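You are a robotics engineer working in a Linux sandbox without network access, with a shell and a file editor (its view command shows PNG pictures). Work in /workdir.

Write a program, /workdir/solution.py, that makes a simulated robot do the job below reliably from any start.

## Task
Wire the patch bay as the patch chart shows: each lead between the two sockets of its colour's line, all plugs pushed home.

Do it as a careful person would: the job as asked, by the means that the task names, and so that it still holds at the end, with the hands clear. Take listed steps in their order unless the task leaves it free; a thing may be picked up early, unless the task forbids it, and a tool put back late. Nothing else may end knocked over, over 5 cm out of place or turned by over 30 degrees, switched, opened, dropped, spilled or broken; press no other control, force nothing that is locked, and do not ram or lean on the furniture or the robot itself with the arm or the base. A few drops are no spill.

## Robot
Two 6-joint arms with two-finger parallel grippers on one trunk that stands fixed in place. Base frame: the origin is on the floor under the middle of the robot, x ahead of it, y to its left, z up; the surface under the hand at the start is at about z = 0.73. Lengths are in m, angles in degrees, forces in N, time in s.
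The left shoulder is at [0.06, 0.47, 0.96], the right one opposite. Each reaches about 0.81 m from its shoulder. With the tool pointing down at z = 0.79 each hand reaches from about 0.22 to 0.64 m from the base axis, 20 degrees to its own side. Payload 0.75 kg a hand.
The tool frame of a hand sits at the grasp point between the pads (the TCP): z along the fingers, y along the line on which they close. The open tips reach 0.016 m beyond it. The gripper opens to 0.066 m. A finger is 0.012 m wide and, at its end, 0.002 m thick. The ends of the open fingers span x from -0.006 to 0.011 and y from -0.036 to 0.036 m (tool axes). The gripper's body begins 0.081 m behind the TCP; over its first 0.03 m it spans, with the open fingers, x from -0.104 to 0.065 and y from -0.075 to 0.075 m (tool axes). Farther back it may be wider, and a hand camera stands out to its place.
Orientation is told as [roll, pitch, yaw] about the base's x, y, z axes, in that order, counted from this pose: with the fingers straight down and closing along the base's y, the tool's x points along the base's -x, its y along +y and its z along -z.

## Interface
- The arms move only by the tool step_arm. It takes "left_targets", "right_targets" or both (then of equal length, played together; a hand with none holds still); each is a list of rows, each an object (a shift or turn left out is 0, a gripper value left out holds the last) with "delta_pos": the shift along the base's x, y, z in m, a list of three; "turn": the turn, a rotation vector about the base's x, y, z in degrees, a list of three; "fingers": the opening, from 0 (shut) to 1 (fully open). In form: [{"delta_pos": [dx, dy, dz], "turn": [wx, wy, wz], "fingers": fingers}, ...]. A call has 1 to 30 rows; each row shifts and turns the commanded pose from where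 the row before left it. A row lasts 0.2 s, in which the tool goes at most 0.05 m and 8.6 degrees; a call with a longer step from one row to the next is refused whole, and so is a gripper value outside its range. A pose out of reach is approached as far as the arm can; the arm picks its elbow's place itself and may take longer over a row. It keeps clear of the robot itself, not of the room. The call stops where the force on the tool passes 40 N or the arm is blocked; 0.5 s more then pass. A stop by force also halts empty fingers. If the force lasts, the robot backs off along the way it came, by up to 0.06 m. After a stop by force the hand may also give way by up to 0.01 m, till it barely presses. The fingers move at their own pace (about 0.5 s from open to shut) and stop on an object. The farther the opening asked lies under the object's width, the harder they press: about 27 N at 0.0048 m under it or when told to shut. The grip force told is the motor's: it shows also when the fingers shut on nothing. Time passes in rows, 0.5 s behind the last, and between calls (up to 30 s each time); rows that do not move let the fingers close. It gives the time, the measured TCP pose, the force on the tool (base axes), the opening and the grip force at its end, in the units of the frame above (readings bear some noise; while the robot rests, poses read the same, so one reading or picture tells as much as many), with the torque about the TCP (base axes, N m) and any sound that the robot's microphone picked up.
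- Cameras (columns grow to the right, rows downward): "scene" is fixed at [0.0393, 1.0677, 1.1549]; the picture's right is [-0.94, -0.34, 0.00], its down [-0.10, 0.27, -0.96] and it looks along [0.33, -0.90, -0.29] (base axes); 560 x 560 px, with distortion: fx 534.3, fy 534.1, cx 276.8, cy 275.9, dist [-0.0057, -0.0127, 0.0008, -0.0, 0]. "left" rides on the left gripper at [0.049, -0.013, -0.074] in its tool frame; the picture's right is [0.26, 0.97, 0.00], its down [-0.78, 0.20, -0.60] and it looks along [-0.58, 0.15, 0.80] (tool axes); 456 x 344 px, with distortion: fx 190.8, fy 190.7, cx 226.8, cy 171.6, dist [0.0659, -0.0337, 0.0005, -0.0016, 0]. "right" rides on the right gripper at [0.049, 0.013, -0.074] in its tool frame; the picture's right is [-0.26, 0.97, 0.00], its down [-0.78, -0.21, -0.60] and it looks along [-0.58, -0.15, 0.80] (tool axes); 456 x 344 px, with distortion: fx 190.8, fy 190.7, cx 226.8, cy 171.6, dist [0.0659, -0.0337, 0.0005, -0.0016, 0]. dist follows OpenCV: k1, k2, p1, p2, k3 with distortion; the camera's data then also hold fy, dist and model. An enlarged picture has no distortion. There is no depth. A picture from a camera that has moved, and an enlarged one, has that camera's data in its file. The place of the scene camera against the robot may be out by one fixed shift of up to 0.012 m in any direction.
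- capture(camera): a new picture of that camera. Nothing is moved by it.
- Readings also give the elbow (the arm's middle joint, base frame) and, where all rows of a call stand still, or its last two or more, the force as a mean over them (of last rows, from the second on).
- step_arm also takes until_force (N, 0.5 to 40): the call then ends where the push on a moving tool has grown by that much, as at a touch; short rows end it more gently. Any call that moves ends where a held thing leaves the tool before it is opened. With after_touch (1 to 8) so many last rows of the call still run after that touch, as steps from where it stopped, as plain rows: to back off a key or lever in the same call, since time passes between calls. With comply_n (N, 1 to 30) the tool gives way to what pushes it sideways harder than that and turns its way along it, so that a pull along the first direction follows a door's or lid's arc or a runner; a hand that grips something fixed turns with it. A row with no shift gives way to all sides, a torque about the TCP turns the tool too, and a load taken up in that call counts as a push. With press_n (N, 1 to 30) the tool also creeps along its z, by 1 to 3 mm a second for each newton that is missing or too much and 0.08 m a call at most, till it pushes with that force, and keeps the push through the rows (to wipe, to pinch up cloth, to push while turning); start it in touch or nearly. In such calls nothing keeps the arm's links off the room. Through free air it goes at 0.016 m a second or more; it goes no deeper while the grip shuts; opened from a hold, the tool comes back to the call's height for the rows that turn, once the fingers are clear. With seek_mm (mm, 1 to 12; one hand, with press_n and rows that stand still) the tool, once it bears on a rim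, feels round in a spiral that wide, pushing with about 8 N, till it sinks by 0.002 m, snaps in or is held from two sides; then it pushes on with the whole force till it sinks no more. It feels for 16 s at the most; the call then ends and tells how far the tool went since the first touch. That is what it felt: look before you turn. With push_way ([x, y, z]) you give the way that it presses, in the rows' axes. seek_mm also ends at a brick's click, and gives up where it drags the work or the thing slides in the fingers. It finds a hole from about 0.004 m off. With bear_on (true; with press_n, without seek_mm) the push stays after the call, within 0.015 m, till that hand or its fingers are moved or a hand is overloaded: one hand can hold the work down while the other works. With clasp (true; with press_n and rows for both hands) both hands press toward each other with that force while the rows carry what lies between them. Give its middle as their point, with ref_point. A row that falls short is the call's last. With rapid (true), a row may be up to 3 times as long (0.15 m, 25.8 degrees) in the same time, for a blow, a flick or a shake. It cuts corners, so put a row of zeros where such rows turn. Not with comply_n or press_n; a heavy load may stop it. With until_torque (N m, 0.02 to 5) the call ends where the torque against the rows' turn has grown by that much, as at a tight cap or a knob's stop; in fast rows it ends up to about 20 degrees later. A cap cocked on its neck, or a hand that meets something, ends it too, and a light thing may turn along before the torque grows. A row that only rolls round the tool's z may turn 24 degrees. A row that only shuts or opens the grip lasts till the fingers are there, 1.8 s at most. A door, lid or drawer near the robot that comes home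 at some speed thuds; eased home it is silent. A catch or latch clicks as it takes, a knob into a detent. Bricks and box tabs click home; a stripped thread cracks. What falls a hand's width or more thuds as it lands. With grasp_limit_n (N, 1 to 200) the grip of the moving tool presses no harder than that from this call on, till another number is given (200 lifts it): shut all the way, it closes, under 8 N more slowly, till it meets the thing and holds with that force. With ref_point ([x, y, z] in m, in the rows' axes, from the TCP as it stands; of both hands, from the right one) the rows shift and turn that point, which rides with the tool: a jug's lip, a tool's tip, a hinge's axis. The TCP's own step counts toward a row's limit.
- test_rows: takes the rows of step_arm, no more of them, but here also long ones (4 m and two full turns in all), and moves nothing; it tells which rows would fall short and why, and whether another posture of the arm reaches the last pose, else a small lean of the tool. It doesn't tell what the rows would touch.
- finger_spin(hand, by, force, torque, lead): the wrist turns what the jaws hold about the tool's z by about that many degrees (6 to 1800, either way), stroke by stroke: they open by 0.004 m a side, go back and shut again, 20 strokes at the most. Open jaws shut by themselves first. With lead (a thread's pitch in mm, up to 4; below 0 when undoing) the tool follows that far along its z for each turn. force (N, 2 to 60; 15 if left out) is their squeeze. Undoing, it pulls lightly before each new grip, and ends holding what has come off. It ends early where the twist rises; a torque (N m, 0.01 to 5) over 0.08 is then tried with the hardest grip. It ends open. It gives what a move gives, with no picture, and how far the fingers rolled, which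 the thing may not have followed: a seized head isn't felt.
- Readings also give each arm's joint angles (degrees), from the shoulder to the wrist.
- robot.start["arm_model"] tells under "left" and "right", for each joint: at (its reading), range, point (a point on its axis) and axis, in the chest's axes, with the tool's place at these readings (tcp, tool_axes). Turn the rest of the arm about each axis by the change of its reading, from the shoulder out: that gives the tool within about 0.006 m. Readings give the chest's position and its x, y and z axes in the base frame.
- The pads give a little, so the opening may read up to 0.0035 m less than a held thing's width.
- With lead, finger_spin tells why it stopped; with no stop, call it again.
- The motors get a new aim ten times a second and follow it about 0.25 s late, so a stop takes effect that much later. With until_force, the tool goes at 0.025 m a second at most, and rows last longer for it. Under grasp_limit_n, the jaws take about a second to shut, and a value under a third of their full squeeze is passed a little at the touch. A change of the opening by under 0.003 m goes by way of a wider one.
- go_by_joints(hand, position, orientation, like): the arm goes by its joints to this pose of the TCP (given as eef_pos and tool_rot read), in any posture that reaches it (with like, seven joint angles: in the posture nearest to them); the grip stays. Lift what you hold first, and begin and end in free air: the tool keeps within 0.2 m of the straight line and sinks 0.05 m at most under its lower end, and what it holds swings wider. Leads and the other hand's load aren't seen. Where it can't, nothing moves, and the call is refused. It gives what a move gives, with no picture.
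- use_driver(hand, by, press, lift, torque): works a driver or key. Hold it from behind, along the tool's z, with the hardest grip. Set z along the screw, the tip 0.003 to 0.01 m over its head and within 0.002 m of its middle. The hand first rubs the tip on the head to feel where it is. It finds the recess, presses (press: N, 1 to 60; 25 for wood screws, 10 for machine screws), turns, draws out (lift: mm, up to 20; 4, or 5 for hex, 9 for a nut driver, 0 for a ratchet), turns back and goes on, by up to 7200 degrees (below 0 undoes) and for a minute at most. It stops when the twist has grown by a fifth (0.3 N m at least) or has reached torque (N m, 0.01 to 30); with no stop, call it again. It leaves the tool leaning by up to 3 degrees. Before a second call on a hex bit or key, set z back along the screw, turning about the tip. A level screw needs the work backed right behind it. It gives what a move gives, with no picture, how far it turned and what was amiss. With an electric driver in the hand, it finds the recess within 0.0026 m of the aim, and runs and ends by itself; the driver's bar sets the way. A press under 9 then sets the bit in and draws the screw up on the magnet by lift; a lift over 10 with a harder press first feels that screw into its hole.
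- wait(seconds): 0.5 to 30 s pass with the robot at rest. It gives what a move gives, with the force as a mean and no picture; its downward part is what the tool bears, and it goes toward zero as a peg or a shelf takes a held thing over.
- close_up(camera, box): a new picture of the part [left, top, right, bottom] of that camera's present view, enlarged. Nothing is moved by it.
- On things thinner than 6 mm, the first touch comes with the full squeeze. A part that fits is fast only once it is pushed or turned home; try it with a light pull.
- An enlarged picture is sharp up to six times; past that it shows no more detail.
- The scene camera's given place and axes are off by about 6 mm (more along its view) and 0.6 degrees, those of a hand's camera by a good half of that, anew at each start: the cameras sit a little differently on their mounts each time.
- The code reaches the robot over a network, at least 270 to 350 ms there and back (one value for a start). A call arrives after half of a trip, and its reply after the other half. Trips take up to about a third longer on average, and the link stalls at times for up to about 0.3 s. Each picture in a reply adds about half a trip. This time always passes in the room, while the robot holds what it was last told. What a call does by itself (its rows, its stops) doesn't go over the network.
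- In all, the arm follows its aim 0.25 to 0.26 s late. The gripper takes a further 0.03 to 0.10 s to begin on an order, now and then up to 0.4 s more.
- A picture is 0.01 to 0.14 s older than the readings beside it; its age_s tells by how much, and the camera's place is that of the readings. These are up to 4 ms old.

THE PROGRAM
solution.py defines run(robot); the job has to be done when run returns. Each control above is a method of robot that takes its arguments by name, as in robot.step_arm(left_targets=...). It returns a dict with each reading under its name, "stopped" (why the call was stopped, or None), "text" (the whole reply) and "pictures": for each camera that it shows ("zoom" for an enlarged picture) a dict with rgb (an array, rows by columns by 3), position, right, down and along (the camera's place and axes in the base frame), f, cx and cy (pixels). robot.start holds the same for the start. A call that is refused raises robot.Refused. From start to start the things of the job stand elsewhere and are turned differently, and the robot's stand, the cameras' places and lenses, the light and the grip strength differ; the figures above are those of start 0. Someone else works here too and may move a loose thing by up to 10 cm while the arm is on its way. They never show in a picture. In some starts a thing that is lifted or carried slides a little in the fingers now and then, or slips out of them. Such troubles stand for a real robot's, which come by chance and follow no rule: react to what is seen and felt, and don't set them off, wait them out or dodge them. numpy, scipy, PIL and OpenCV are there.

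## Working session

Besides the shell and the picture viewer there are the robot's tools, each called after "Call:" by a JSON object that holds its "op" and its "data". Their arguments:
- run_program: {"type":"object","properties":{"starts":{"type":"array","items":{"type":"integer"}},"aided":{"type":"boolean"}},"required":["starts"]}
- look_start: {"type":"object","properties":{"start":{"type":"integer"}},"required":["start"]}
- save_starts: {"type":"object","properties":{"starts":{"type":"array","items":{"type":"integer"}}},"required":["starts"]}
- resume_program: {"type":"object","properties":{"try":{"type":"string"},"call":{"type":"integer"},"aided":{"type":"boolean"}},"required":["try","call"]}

Start 0 reads:
time: 0.0
left_eef_pos: [0.363, 0.3343, 1.0914]
left_tool_rot: [0.5, 1.0, 0.0]
left_force: [-0.8, -0.2, -0.1]
left_wrist_torque: [0.01, 0.03, 0.02]
left_opening: 0.0663
left_finger_force: 0.2
left_joint angles: [24.1, -4.2, 0.0, 89.0, 0.0, 96.4, 24.0]
left_elbow: [0.0968, 0.4559, 1.262]
right_eef_pos: [0.3452, -0.0697, 1.0251]
right_tool_rot: [-1.1, 0.9, 0.4]
right_force: [0.5, 0.3, 0.0]
right_wrist_torque: [-0.01, 0.02, -0.03]
right_opening: 0.0659
right_finger_force: 0.0
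right_joint angles: [54.5, 29.2, 0.0, 54.7, 0.1, 97.5, 54.1]
right_elbow: [0.1743, -0.3102, 1.1926]
chest position: [0.0, -0.0, 0.9599]
chest axes: [[1.0, 0.0, 0.0], [0.0, 1.0, 0.0], [0.0, 0.0, 1.0]]
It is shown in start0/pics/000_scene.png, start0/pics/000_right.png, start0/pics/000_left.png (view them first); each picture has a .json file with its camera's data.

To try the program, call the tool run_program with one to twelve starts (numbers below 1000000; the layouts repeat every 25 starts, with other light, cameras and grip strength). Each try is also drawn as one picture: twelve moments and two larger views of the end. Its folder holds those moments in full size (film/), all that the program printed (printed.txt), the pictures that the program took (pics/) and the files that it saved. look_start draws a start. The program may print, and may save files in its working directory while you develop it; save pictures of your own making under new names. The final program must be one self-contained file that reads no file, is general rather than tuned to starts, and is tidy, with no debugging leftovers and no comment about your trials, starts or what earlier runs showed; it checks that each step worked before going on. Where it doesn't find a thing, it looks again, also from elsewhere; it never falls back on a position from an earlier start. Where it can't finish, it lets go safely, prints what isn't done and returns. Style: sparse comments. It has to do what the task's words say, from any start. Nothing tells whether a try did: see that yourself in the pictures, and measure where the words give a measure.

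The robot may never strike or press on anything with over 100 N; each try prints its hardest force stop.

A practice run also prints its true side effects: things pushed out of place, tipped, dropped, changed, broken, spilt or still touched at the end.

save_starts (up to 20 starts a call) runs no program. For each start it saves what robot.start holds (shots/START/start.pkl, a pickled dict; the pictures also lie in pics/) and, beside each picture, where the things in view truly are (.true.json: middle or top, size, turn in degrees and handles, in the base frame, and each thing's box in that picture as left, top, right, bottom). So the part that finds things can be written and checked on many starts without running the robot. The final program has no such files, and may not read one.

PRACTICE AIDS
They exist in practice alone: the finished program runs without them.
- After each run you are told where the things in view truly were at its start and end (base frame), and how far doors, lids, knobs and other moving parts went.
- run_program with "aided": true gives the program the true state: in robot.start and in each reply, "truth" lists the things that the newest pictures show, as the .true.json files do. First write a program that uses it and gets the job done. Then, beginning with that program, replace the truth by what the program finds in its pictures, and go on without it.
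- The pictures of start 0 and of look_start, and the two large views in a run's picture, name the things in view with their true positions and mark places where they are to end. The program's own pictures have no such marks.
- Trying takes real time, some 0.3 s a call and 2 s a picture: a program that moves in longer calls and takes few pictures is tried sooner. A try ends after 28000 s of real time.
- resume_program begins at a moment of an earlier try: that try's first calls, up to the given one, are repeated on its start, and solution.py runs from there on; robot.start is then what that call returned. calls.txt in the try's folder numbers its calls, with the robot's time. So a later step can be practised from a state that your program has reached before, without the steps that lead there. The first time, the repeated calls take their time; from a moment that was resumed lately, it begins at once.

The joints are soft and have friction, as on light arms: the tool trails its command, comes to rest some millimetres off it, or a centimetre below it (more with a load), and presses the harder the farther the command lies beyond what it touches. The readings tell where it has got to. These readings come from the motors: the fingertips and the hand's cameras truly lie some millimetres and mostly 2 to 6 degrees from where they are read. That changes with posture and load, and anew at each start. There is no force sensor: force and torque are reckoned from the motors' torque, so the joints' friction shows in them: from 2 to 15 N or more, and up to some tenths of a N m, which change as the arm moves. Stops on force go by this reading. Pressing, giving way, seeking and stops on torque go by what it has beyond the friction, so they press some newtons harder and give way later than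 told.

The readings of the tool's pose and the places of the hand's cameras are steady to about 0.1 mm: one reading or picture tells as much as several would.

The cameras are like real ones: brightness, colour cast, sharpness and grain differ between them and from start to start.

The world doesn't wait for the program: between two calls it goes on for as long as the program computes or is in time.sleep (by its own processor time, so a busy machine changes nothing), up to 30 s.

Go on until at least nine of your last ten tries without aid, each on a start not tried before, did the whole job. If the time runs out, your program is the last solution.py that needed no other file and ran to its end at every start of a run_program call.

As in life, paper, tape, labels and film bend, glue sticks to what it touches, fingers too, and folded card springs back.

```bash
cd /workdir; ls -laR . | head -50; cat start0/pics/*.json; nproc; free -g; python3 -c "import cv2, scipy, numpy, sys; print(cv2.__version__, scipy.__version__, numpy.__version__, sys.version)"
```

```text
.:
total 16
drwxr-xr-x  4 agent agent 4096 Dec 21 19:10 .
drwxr-xr-x 22 root  root  4096 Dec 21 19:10 ..
drwxr-xr-x  2 agent agent 4096 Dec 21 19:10 pics
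drwxr-xr-x  3 agent agent 4096 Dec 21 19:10 start0

./pics:
total 8
drwxr-xr-x 2 agent agent 4096 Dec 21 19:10 .
drwxr-xr-x 4 agent agent 4096 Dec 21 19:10 ..

./start0:
total 12
drwxr-xr-x 3 agent agent 4096 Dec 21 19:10 .
drwxr-xr-x 4 agent agent 4096 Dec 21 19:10 ..
drwxr-xr-x 2 agent agent 4096 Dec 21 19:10 pics

./start0/pics:
total 888
drwxr-xr-x 2 agent agent   4096 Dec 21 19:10 .
drwxr-xr-x 3 agent agent   4096 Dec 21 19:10 ..
-rw-r--r-- 1 agent agent    276 Jan  1  1970 000_left.json
-rw-r--r-- 1 agent agent 228782 Jan  1  1970 000_left.png
-rw-r--r-- 1 agent agent    280 Jan  1  1970 000_right.json
-rw-r--r-- 1 agent agent 211492 Jan  1  1970 000_right.png
-rw-r--r-- 1 agent agent    275 Jan  1  1970 000_scene.json
-rw-r--r-- 1 agent agent 444670 Jan  1  1970 000_scene.png
{"position": [0.3163, 0.3214, 1.1657], "right": [-0.2555, 0.9668, 0.012], "down": [0.7863, 0.2005, 0.5844], "along": [0.5625, 0.1588, -0.8115], "f": 190.8, "cx": 226.8, "cy": 171.6, "fy": 190.7, "dist": [0.0659, -0.0337, 0.0005, -0.0016, 0], "model": "radial", "age_s": 0.049}{"position": [0.2969, -0.0553, 1.1002], "right": [0.2486, 0.9683, -0.0232], "down": [0.7866, -0.1878, 0.5883], "along": [0.5653, -0.1646, -0.8083], "f": 190.8, "cx": 226.8, "cy": 171.6, "fy": 190.7, "dist": [0.0659, -0.0337, 0.0005, -0.0016, 0], "model": "radial", "age_s": 0.055}{"position": [0.0393, 1.0677, 1.1549], "right": [-0.9391, -0.3435, 0.0], "down": [-0.0991, 0.271, -0.9575], "along": [0.3289, -0.8992, -0.2886], "f": 534.3, "cx": 276.8, "cy": 275.9, "fy": 534.1, "dist": [-0.0057, -0.0127, 0.0008, -0.0, 0], "model": "radial", "age_s": 0.064}2
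               total        used        free      shared  buff/cache   available
Mem:               3           0           3           0           0           3
Swap:              0           0           0
4.12.0 1.16.1 2.3.5 3.13.15 (main, Aug  5 2026, 12:25:43) [GCC 15.3.0]
```

View /workdir/start0/pics/000_scene.png

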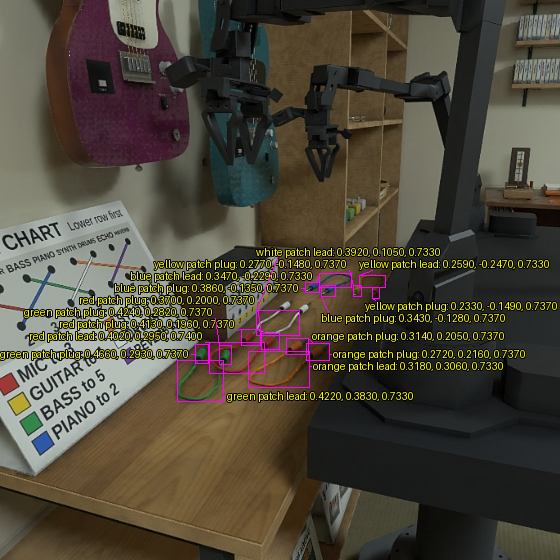

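View /workdir/start0/pics/000_right.png

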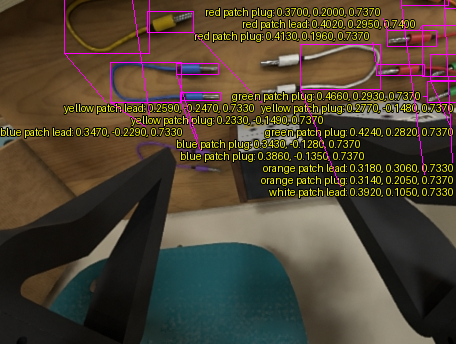

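View /workdir/start0/pics/000_left.png

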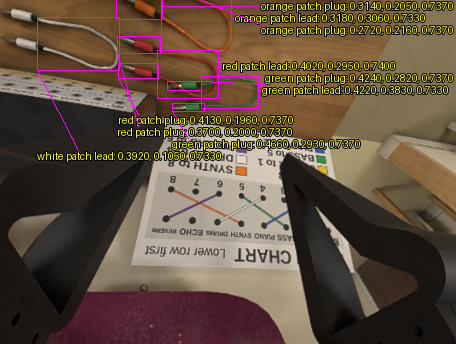

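Call:
{"op": "save_starts", "data": {"starts": [0,1,2,3,4,5,6,7,8,9,10,11]}}

```text
shots/0: start.pkl, pics/000_scene.true.json, pics/000_right.true.json, pics/000_left.true.json
shots/1: start.pkl, pics/000_scene.true.json, pics/000_right.true.json, pics/000_left.true.json
shots/2: start.pkl, pics/000_scene.true.json, pics/000_right.true.json, pics/000_left.true.json
shots/3: start.pkl, pics/000_scene.true.json, pics/000_right.true.json, pics/000_left.true.json
shots/4: start.pkl, pics/000_scene.true.json, pics/000_right.true.json, pics/000_left.true.json
shots/5: start.pkl, pics/000_scene.true.json, pics/000_right.true.json, pics/000_left.true.json
shots/6: start.pkl, pics/000_scene.true.json, pics/000_right.true.json, pics/000_left.true.json
shots/7: start.pkl, pics/000_scene.true.json, pics/000_right.true.json, pics/000_left.true.json
shots/8: start.pkl, pics/000_scene.true.json, pics/000_right.true.json, pics/000_left.true.json
shots/9: start.pkl, pics/000_scene.true.json, pics/000_right.true.json, pics/000_left.true.json
shots/10: start.pkl, pics/000_scene.true.json, pics/000_right.true.json, pics/000_left.true.json
shots/11: start.pkl, pics/000_scene.true.json, pics/000_right.true.json, pics/000_left.true.json
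```

Call:
{"op": "look_start", "data": {"start": 1}}

```text
time: 0.0
left_eef_pos: [0.2918, 0.201, 1.1184]
left_tool_rot: [0.7, 0.7, -0.1]
left_force: [0.2, 0.7, -0.2]
left_wrist_torque: [-0.02, -0.04, 0.04]
left_opening: 0.066
left_finger_force: 0.1
left_joint angles: [49.2, 1.0, 0.0, 77.6, 0.1, 102.4, 49.1]
left_elbow: [0.1045, 0.421, 1.2581]
right_eef_pos: [0.3374, -0.1021, 1.0118]
right_tool_rot: [-1.0, 0.7, 0.3]
right_force: [-0.1, 0.3, -0.2]
right_wrist_torque: [0.0, 0.03, 0.03]
right_opening: 0.066
right_finger_force: 0.1
right_joint angles: [53.0, 21.4, 0.0, 69.8, 0.0, 90.1, 52.7]
right_elbow: [0.1604, -0.3345, 1.2218]
chest position: [0.0001, -0.0, 0.9599]
chest axes: [[1.0, 0.0004, 0.0], [-0.0004, 1.0, 0.0], [0.0, 0.0, 1.0]]
pictures: runs/002_start1/pics/000_scene.png, runs/002_start1/pics/000_right.png, runs/002_start1/pics/000_left.png
```

```bash
cd /workdir; ls -R shots/0 runs; cat shots/0/pics/000_scene.true.json; echo; cat shots/0/pics/000_left.true.json; python3 -c "
import pickle
d=pickle.load(open('shots/0/start.pkl','rb'))
for k,v in d.items():
    if k!='pictures': print(k,':',v)
for k,v in d['pictures'].items():
    print(k,{a:(b if a!='rgb' else b.shape) for a,b in v.items()})
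"
```

```text
runs:
002_start1

runs/002_start1:
pics

runs/002_start1/pics:
000_left.json
000_left.png
000_right.json
000_right.png
000_scene.json
000_scene.png

shots/0:
pics
start.pkl

shots/0/pics:
000_left.json
000_left.png
000_left.true.json
000_right.json
000_right.png
000_right.true.json
000_scene.json
000_scene.png
000_scene.true.json
{"time_s": 0.0, "things": [{"name": "red patch lead", "centre": [0.402, 0.295, 0.74], "corners": [[0.373, 0.233, 0.737], [0.416, 0.229, 0.737], [0.428, 0.334, 0.749], [0.385, 0.341, 0.737]], "top_z": 0.751, "box": [209, 342, 264, 373]}, {"name": "red patch plug", "centre": [0.413, 0.196, 0.737], "size": [0.014, 0.014, 0.07], "yaw": 175.0, "tilt": 90, "foot_top_z": [0.73, 0.744], "box": [241, 329, 260, 345]}, {"name": "red patch plug", "centre": [0.37, 0.2, 0.737], "size": [0.014, 0.014, 0.07], "yaw": 175.0, "tilt": 90, "foot_top_z": [0.73, 0.744], "box": [261, 333, 279, 349]}, {"name": "yellow patch lead", "centre": [0.259, -0.247, 0.733], "corners": [[0.234, -0.182, 0.737], [0.24, -0.297, 0.732], [0.282, -0.29, 0.732], [0.278, -0.181, 0.737]], "top_z": 0.737, "box": [359, 275, 385, 287]}, {"name": "yellow patch plug", "centre": [0.233, -0.149, 0.737], "size": [0.014, 0.014, 0.07], "yaw": 2.0, "tilt": 90, "foot_top_z": [0.73, 0.744], "box": [372, 287, 379, 298]}, {"name": "yellow patch plug", "centre": [0.277, -0.148, 0.737], "size": [0.014, 0.014, 0.07], "yaw": 2.0, "tilt": 90, "foot_top_z": [0.73, 0.744], "box": [353, 285, 361, 296]}, {"name": "green patch lead", "centre": [0.422, 0.383, 0.733], "corners": [[0.396, 0.429, 0.732], [0.416, 0.314, 0.737], [0.458, 0.325, 0.737], [0.433, 0.431, 0.732]], "top_z": 0.737, "box": [177, 360, 223, 401]}, {"name": "green patch plug", "centre": [0.466, 0.293, 0.737], "size": [0.014, 0.014, 0.07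], "yaw": -166.0, "tilt": 90, "foot_top_z": [0.73, 0.744], "box": [195, 344, 208, 363]}, {"name": "green patch plug", "centre": [0.424, 0.282, 0.737], "size": [0.014, 0.014, 0.07], "yaw": -166.0, "tilt": 90, "foot_top_z": [0.73, 0.744], "box": [219, 345, 231, 364]}, {"name": "blue patch lead", "centre": [0.347, -0.229, 0.733], "corners": [[0.318, -0.268, 0.732], [0.359, -0.282, 0.732], [0.381, -0.168, 0.737], [0.337, -0.16, 0.737]], "top_z": 0.737, "box": [319, 273, 351, 287]}, {"name": "blue patch plug", "centre": [0.343, -0.128, 0.737], "size": [0.014, 0.014, 0.07], "yaw": -10.0, "tilt": 90, "foot_top_z": [0.73, 0.744], "box": [321, 285, 335, 296]}, {"name": "blue patch plug", "centre": [0.386, -0.135, 0.737], "size": [0.014, 0.014, 0.07], "yaw": -10.0, "tilt": 90, "foot_top_z": [0.73, 0.744], "box": [305, 282, 319, 292]}, {"name": "orange patch lead", "centre": [0.318, 0.306, 0.733], "corners": [[0.28, 0.248, 0.737], [0.323, 0.237, 0.737], [0.35, 0.348, 0.732], [0.309, 0.353, 0.732]], "top_z": 0.737, "box": [248, 351, 309, 387]}, {"name": "orange patch plug", "centre": [0.314, 0.205, 0.737], "size": [0.014, 0.014, 0.07], "yaw": 165.0, "tilt": 90, "foot_top_z": [0.73, 0.744], "box": [286, 338, 308, 354]}, {"name": "orange patch plug", "centre": [0.272, 0.216, 0.737], "size": [0.014, 0.014, 0.07], "yaw": 165.0, "tilt": 90, "foot_top_z": [0.73, 0.744], "box": [306, 343, 329, 360]}, {"name": "white patch lead", "centre": [0.392, 0.105, 0.733], "corners": [[0.364, 0.042, 0.737], [0.407, 0.038, 0.737], [0.418, 0.147, 0.732], [0.378, 0.154, 0.732]], "top_z": 0.737, "box": [256, 310, 299, 335]}]}
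{"time_s": 0.0, "things": [{"name": "red patch lead", "centre": [0.402, 0.295, 0.74], "corners": [[0.373, 0.233, 0.737], [0.416, 0.229, 0.737], [0.428, 0.334, 0.749], [0.385, 0.341, 0.737]], "top_z": 0.751, "box": [157, 50, 218, 98]}, {"name": "red patch plug", "centre": [0.413, 0.196, 0.737], "size": [0.014, 0.014, 0.07], "yaw": 175.0, "tilt": 90, "foot_top_z": [0.73, 0.744], "box": [118, 63, 158, 78]}, {"name": "red patch plug", "centre": [0.37, 0.2, 0.737], "size": [0.014, 0.014, 0.07], "yaw": 175.0, "tilt": 90, "foot_top_z": [0.73, 0.744], "box": [117, 36, 160, 53]}, {"name": "yellow patch lead", "centre": [0.259, -0.247, 0.733], "corners": [[0.234, -0.182, 0.737], [0.24, -0.297, 0.732], [0.282, -0.29, 0.732], [0.278, -0.181, 0.737]], "top_z": 0.737}, {"name": "yellow patch plug", "centre": [0.233, -0.149, 0.737], "size": [0.014, 0.014, 0.07], "yaw": 2.0, "tilt": 90, "foot_top_z": [0.73, 0.744]}, {"name": "yellow patch plug", "centre": [0.277, -0.148, 0.737], "size": [0.014, 0.014, 0.07], "yaw": 2.0, "tilt": 90, "foot_top_z": [0.73, 0.744]}, {"name": "green patch lead", "centre": [0.422, 0.383, 0.733], "corners": [[0.396, 0.429, 0.732], [0.416, 0.314, 0.737], [0.458, 0.325, 0.737], [0.433, 0.431, 0.732]], "top_z": 0.737, "box": [201, 76, 258, 108]}, {"name": "green patch plug", "centre": [0.466, 0.293, 0.737], "size": [0.014, 0.014, 0.07], "yaw": -166.0, "tilt": 90, "foot_top_z": [0.73, 0.744], "box": [172, 103, 204, 111]}, {"name": "green patch plug", "centre": [0.424, 0.282, 0.737], "size": [0.014, 0.014, 0.07], "yaw": -166.0, "tilt": 90, "foot_top_z": [0.73, 0.744], "box": [167, 81, 201, 90]}, {"name": "blue patch lead", "centre": [0.347, -0.229, 0.733], "corners": [[0.318, -0.268, 0.732], [0.359, -0.282, 0.732], [0.381, -0.168, 0.737], [0.337, -0.16, 0.737]], "top_z":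 0.737}, {"name": "blue patch plug", "centre": [0.343, -0.128, 0.737], "size": [0.014, 0.014, 0.07], "yaw": -10.0, "tilt": 90, "foot_top_z": [0.73, 0.744]}, {"name": "blue patch plug", "centre": [0.386, -0.135, 0.737], "size": [0.014, 0.014, 0.07], "yaw": -10.0, "tilt": 90, "foot_top_z": [0.73, 0.744]}, {"name": "orange patch lead", "centre": [0.318, 0.306, 0.733], "corners": [[0.28, 0.248, 0.737], [0.323, 0.237, 0.737], [0.35, 0.348, 0.732], [0.309, 0.353, 0.732]], "top_z": 0.737, "box": [161, -17, 231, 53]}, {"name": "orange patch plug", "centre": [0.314, 0.205, 0.737], "size": [0.014, 0.014, 0.07], "yaw": 165.0, "tilt": 90, "foot_top_z": [0.73, 0.744], "box": [116, -10, 162, 19]}, {"name": "orange patch plug", "centre": [0.272, 0.216, 0.737], "size": [0.014, 0.014, 0.07], "yaw": 165.0, "tilt": 90, "foot_top_z": [0.73, 0.744], "box": [151, -20, 169, -13]}, {"name": "white patch lead", "centre": [0.392, 0.105, 0.733], "corners": [[0.364, 0.042, 0.737], [0.407, 0.038, 0.737], [0.418, 0.147, 0.732], [0.378, 0.154, 0.732]], "top_z": 0.737, "box": [37, 17, 119, 70]}]}stopped : None
text : time: 0.0
left_eef_pos: [0.363, 0.3343, 1.0914]
left_tool_rot: [0.5, 1.0, 0.0]
left_force: [-0.8, -0.2, -0.1]
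left_wrist_torque: [0.01, 0.03, 0.02]
left_opening: 0.0663
left_finger_force: 0.2
left_joint angles: [24.1, -4.2, 0.0, 89.0, 0.0, 96.4, 24.0]
left_elbow: [0.0968, 0.4559, 1.262]
right_eef_pos: [0.3452, -0.0697, 1.0251]
right_tool_rot: [-1.1, 0.9, 0.4]
right_force: [0.5, 0.3, 0.0]
right_wrist_torque: [-0.01, 0.02, -0.03]
right_opening: 0.0659
right_finger_force: 0.0
right_joint angles: [54.5, 29.2, 0.0, 54.7, 0.1, 97.5, 54.1]
right_elbow: [0.1743, -0.3102, 1.1926]
chest position: [0.0, -0.0, 0.9599]
chest axes: [[1.0, 0.0, 0.0], [0.0, 1.0, 0.0], [0.0, 0.0, 1.0]]
time : 0.0
left_eef_pos : [0.363, 0.3343, 1.0914]
left_tool_rot : [0.5, 1.0, 0.0]
left_force : [-0.8, -0.2, -0.1]
left_wrist_torque : [0.01, 0.03, 0.02]
left_opening : 0.0663
left_finger_force : 0.2
left_joint angles : [24.1, -4.2, 0.0, 89.0, 0.0, 96.4, 24.0]
left_elbow : [0.0968, 0.4559, 1.262]
right_eef_pos : [0.3452, -0.0697, 1.0251]
right_tool_rot : [-1.1, 0.9, 0.4]
right_force : [0.5, 0.3, 0.0]
right_wrist_torque : [-0.01, 0.02, -0.03]
right_opening : 0.0659
right_finger_force : 0.0
right_joint angles : [54.5, 29.2, 0.0, 54.7, 0.1, 97.5, 54.1]
right_elbow : [0.1743, -0.3102, 1.1926]
chest position : [0.0, -0.0, 0.9599]
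chest axes : [[1.0, 0.0, 0.0], [0.0, 1.0, 0.0], [0.0, 0.0, 1.0]]
arm_model : {'left': {'at': [24.11, -4.25, 0.0, 88.97, -0.03, 96.42, 24.01], 'range': [[-175.0, 175.0], [-104.0, 70.0], [0.0, 0.0], [2.0, 178.0], [-175.0, 175.0], [-105.0, 126.0], [-175.0, 175.0]], 'point': [[0.06, 0.47, -0.048], [0.06, 0.47, 0.0], [0.06, 0.47, 0.0], [0.0939, 0.4548, 0.3036], [0.2757, 0.3734, 0.322], [0.3666, 0.3328, 0.3312], [0.3647, 0.3337, 0.2265]], 'axis': [[0.0, 0.0, -1.0], [0.4086, 0.9127, 0.0], [0.0, 0.0, 0.0], [0.4086, 0.9127, 0.0], [-0.9089, 0.4068, -0.092], [0.4085, 0.9128, 0.0006], [0.0179, -0.0086, 0.9998]], 'slides': [False, False, False, False, False, False, False], 'tcp': [0.3631, 0.3345, 0.1315], 'tool_axes': [[-0.9999, 0.0008, 0.0171], [0.001, 1.0, 0.0086], [-0.0171, 0.0086, -0.9998]]}, 'right': {'at': [54.5, 29.17, 0.0, 54.71, 0.09, 97.53, 54.08], 'range': [[-175.0, 175.0], [-104.0, 70.0], [0.0, 0.0], [2.0, 178.0], [-175.0, 175.0], [-105.0, 126.0], [-175.0, 175.0]], 'point': [[0.06, -0.47, -0.0481], [0.06, -0.47, 0.0], [0.06, -0.47, 0.0], [0.1751, -0.3086, 0.2329], [0.2906, -0.1467, 0.2543], [0.3483, -0.0658, 0.2649], [0.3467, -0.0678, 0.1602]], 'axis': [[0.0, 0.0, 1.0], [-0.8141, 0.5807, 0.0], [0.0, 0.0, 0.0], [-0.8141, 0.5807, 0.0], [0.5774, 0.8094, 0.1066], [-0.8142, 0.5806, 0.0016], [-0.0155, -0.0191, -0.9997]], 'slides': [False, False, False, False, False, False, False], 'tcp': [0.3453, -0.0696, 0.0652], 'tool_axes': [[-0.9999, -0.0065, 0.0148], [-0.0068, 0.9998, -0.019], [-0.0147, -0.019, -0.9997]]}}
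scene {'position': array([0.0393, 1.0677, 1.1549]), 'right': array([-0.9391, -0.3435,  0.    ]), 'down': array([-0.0991,  0.271 , -0.9575]), 'along': array([ 0.3289, -0.8992, -0.2886]), 'f': 534.3, 'cx': 276.8, 'cy': 275.9, 'fy': 534.1, 'dist': array([-0.0057, -0.0127,  0.0008, -0.    ,  0.    ]), 'model': 'radial', 'age_s': 0.064, 'rgb': (560, 560, 3)}
right {'position': array([ 0.2969, -0.0553,  1.1002]), 'right': array([ 0.2486,  0.9683, -0.0232]), 'down': array([ 0.7866, -0.1878,  0.5883]), 'along': array([ 0.5653, -0.1646, -0.8083]), 'f': 190.8, 'cx': 226.8, 'cy': 171.6, 'fy': 190.7, 'dist': array([ 0.0659, -0.0337,  0.0005, -0.0016,  0.    ]), 'model': 'radial', 'age_s': 0.055, 'rgb': (344, 456, 3)}
left {'position': array([0.3163, 0.3214, 1.1657]), 'right': array([-0.2555,  0.9668,  0.012 ]), 'down': array([0.7863, 0.2005, 0.5844]), 'along': array([ 0.5625,  0.1588, -0.8115]), 'f': 190.8, 'cx': 226.8, 'cy': 171.6, 'fy': 190.7, 'dist': array([ 0.0659, -0.0337,  0.0005, -0.0016,  0.    ]), 'model': 'radial', 'age_s': 0.049, 'rgb': (344, 456, 3)}
```

View /workdir/runs/002_start1/pics/000_scene.png

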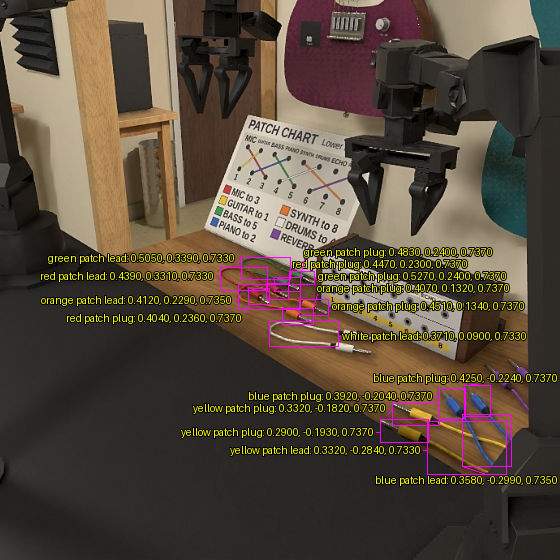

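```bash
cd /workdir; mkdir -p v; cat > mont.py <<'E'
import sys,cv2,numpy as np
def mont(files,out,cols,scale=1.0):
    ims=[cv2.imread(f) if isinstance(f,str) else f for f in files]
    ims=[cv2.resize(i,None,fx=scale,fy=scale,interpolation=cv2.INTER_CUBIC if scale>1 else cv2.INTER_AREA) for i in ims]
    h=max(i.shape[0] for i in ims);w=max(i.shape[1] for i in ims)
    rows=(len(ims)+cols-1)//cols
    M=np.zeros((rows*h,cols*w,3),np.uint8)
    for k,i in enumerate(ims):
        M[k//cols*h:k//cols*h+i.shape[0],k%cols*w:k%cols*w+i.shape[1]]=i
    cv2.imwrite(out,M)
if __name__=='__main__':
    mont(sys.argv[4:],sys.argv[1],int(sys.argv[2]),float(sys.argv[3]))
E
python3 mont.py v/a.png 3 1 shots/{0,1,2,3,4,5}/pics/000_scene.png;python3 mont.py v/b.png 3 1 shots/{6,7,8,9,10,11}/pics/000_scene.png; python3 mont.py v/c.png 4 1 shots/{0,1,2,3,4,5}/pics/000_{left,right}.png
```

```text
(no output)
```

View /workdir/v/a.png

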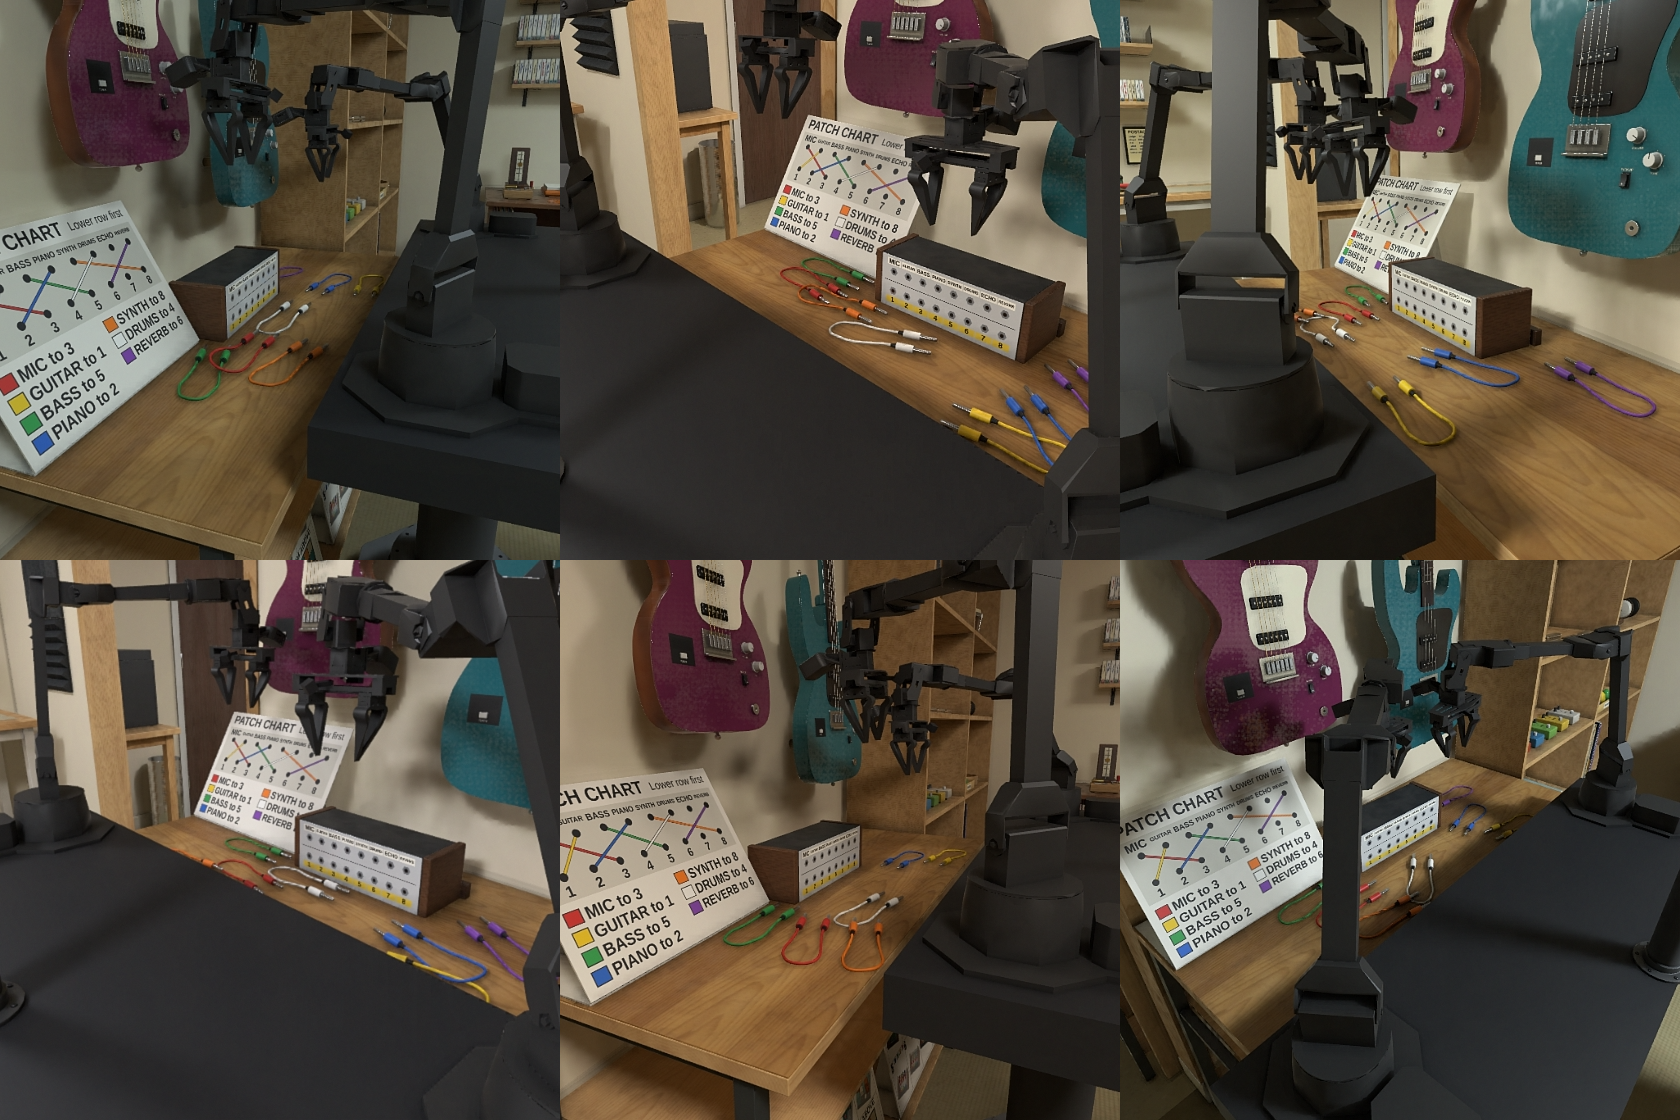

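View /workdir/v/b.png

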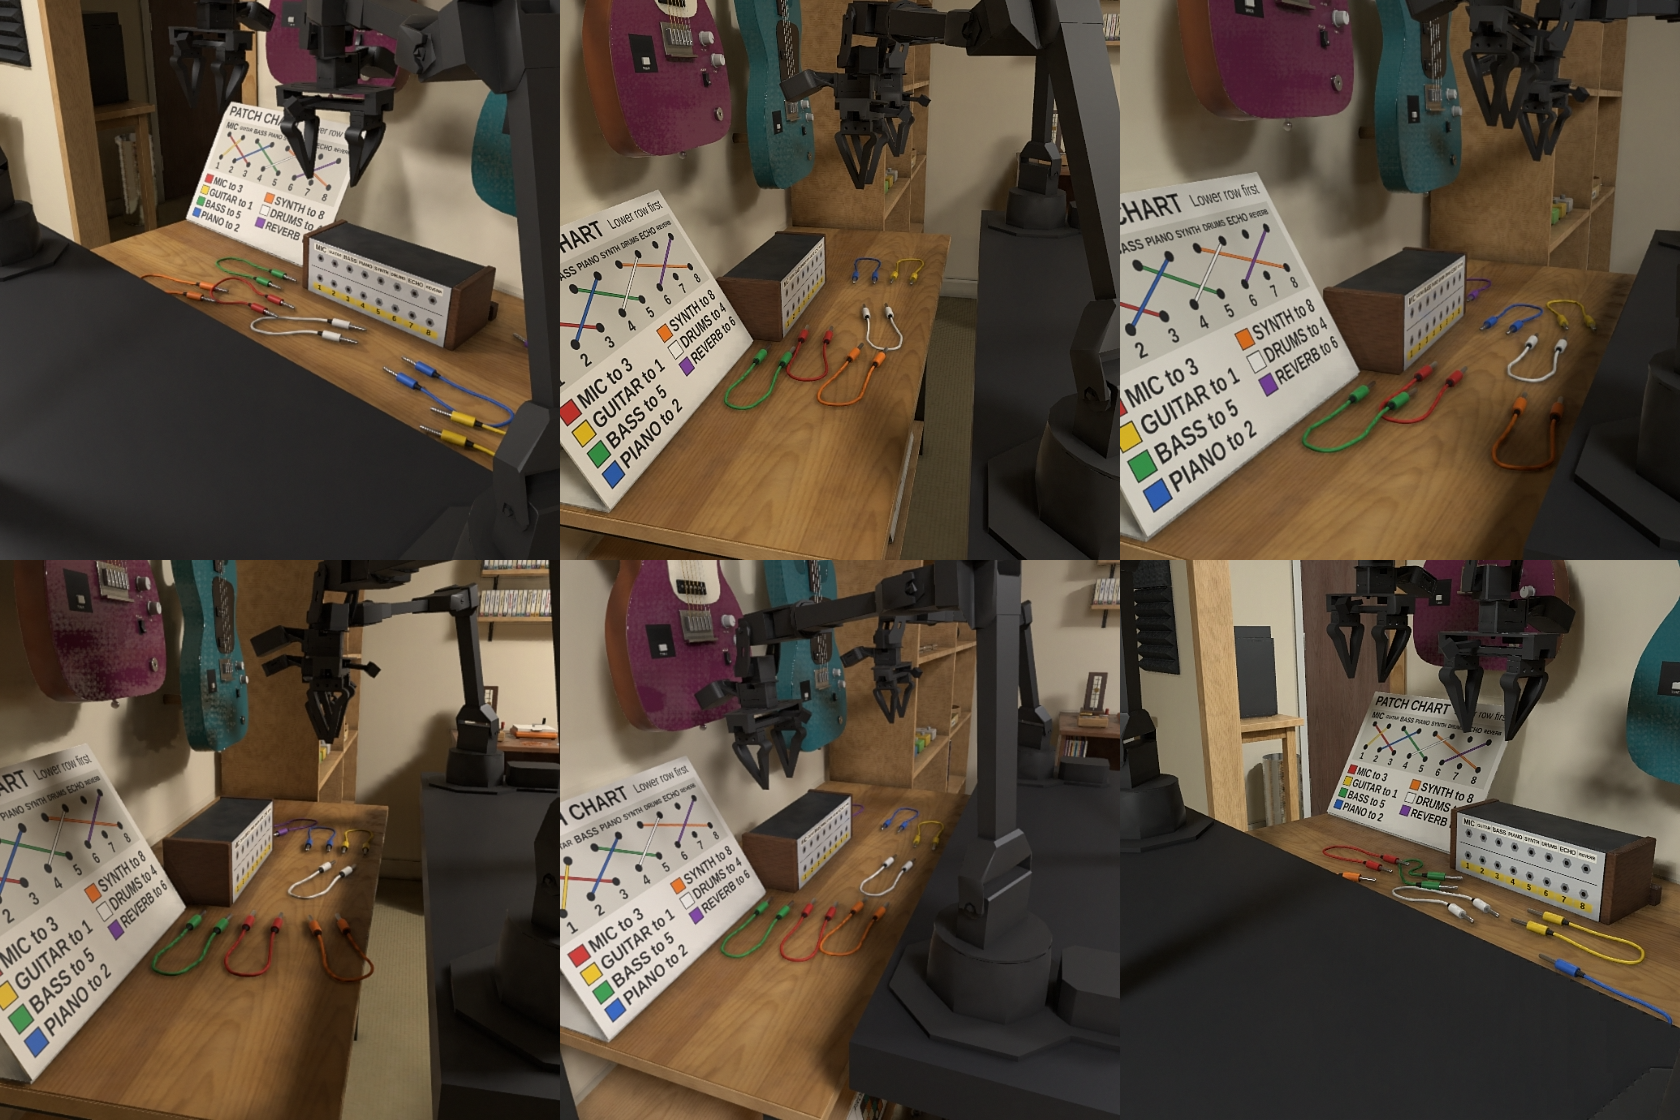

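View /workdir/v/c.png

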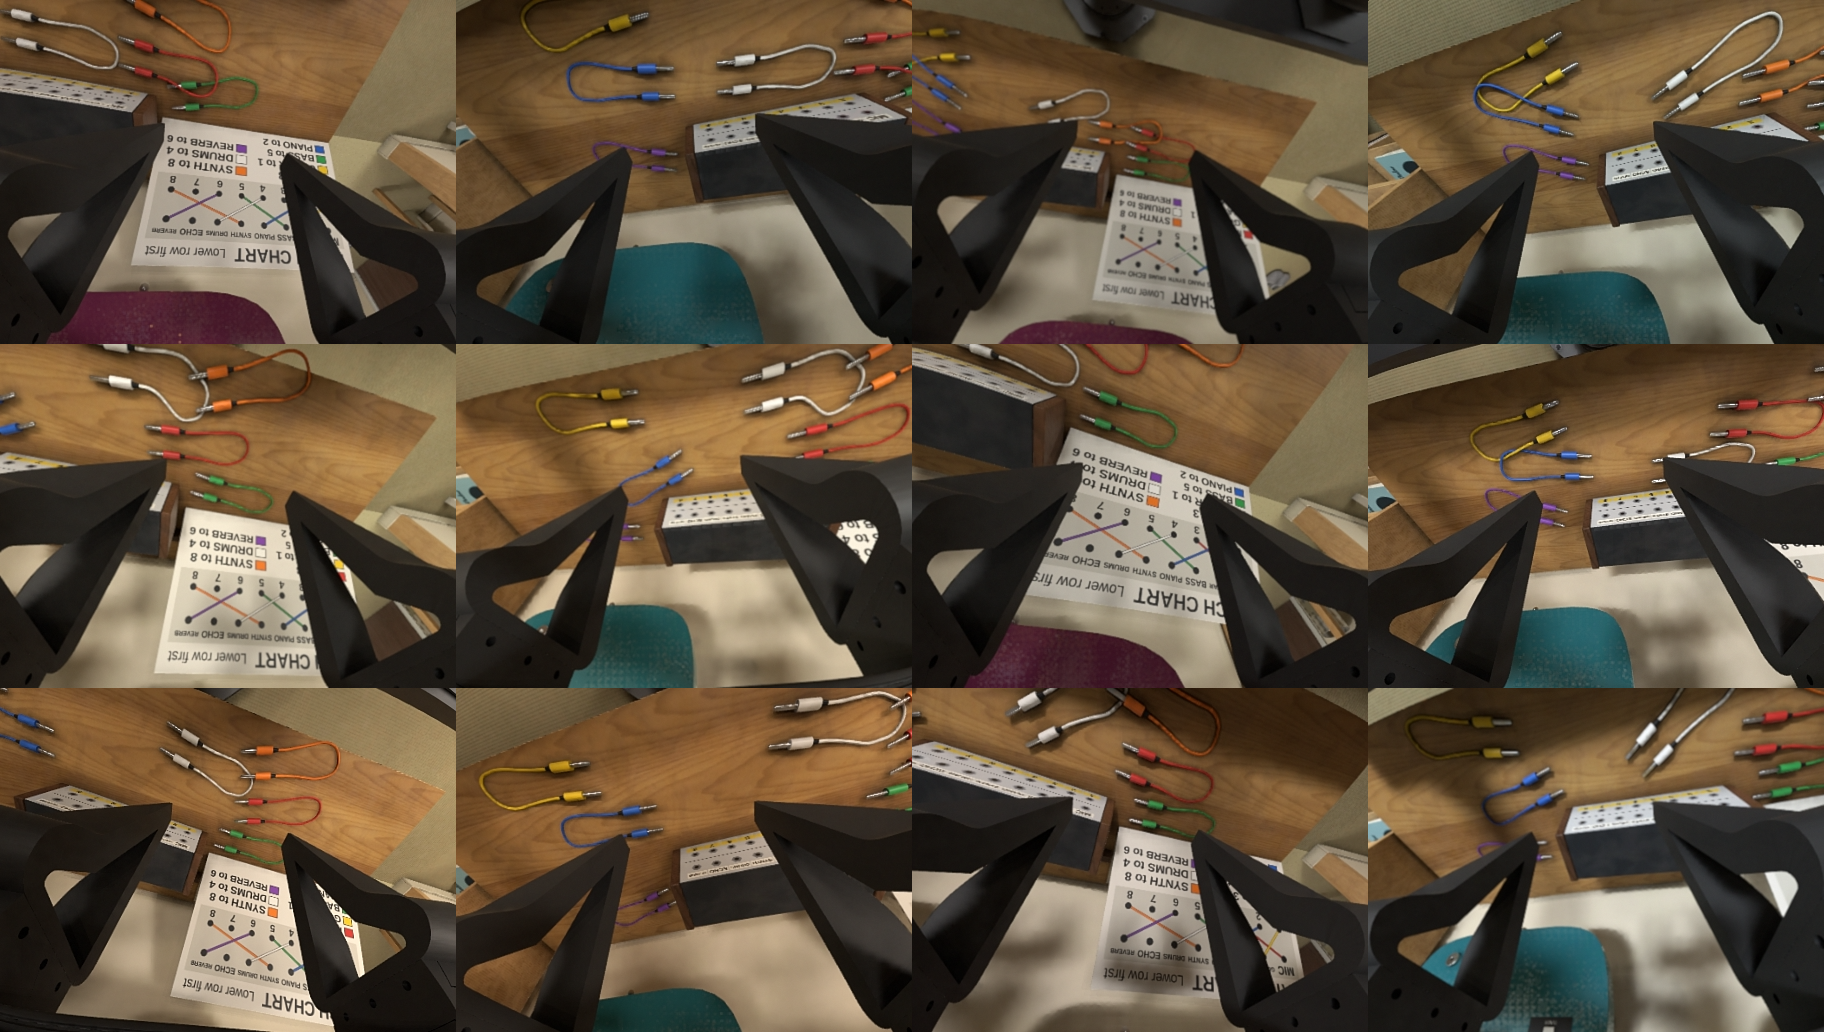

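Call:
{"op": "save_starts", "data": {"starts": [12,13,14,15,16,17,18,19,20,21,22,23,24]}}

```text
shots/12: start.pkl, pics/000_scene.true.json, pics/000_right.true.json, pics/000_left.true.json
shots/13: start.pkl, pics/000_scene.true.json, pics/000_right.true.json, pics/000_left.true.json
shots/14: start.pkl, pics/000_scene.true.json, pics/000_right.true.json, pics/000_left.true.json
shots/15: start.pkl, pics/000_scene.true.json, pics/000_right.true.json, pics/000_left.true.json
shots/16: start.pkl, pics/000_scene.true.json, pics/000_right.true.json, pics/000_left.true.json
shots/17: start.pkl, pics/000_scene.true.json, pics/000_right.true.json, pics/000_left.true.json
shots/18: start.pkl, pics/000_scene.true.json, pics/000_right.true.json, pics/000_left.true.json
shots/19: start.pkl, pics/000_scene.true.json, pics/000_right.true.json, pics/000_left.true.json
shots/20: start.pkl, pics/000_scene.true.json, pics/000_right.true.json, pics/000_left.true.json
shots/21: start.pkl, pics/000_scene.true.json, pics/000_right.true.json, pics/000_left.true.json
shots/22: start.pkl, pics/000_scene.true.json, pics/000_right.true.json, pics/000_left.true.json
shots/23: start.pkl, pics/000_scene.true.json, pics/000_right.true.json, pics/000_left.true.json
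shots/24: start.pkl, pics/000_scene.true.json, pics/000_right.true.json, pics/000_left.true.json
```

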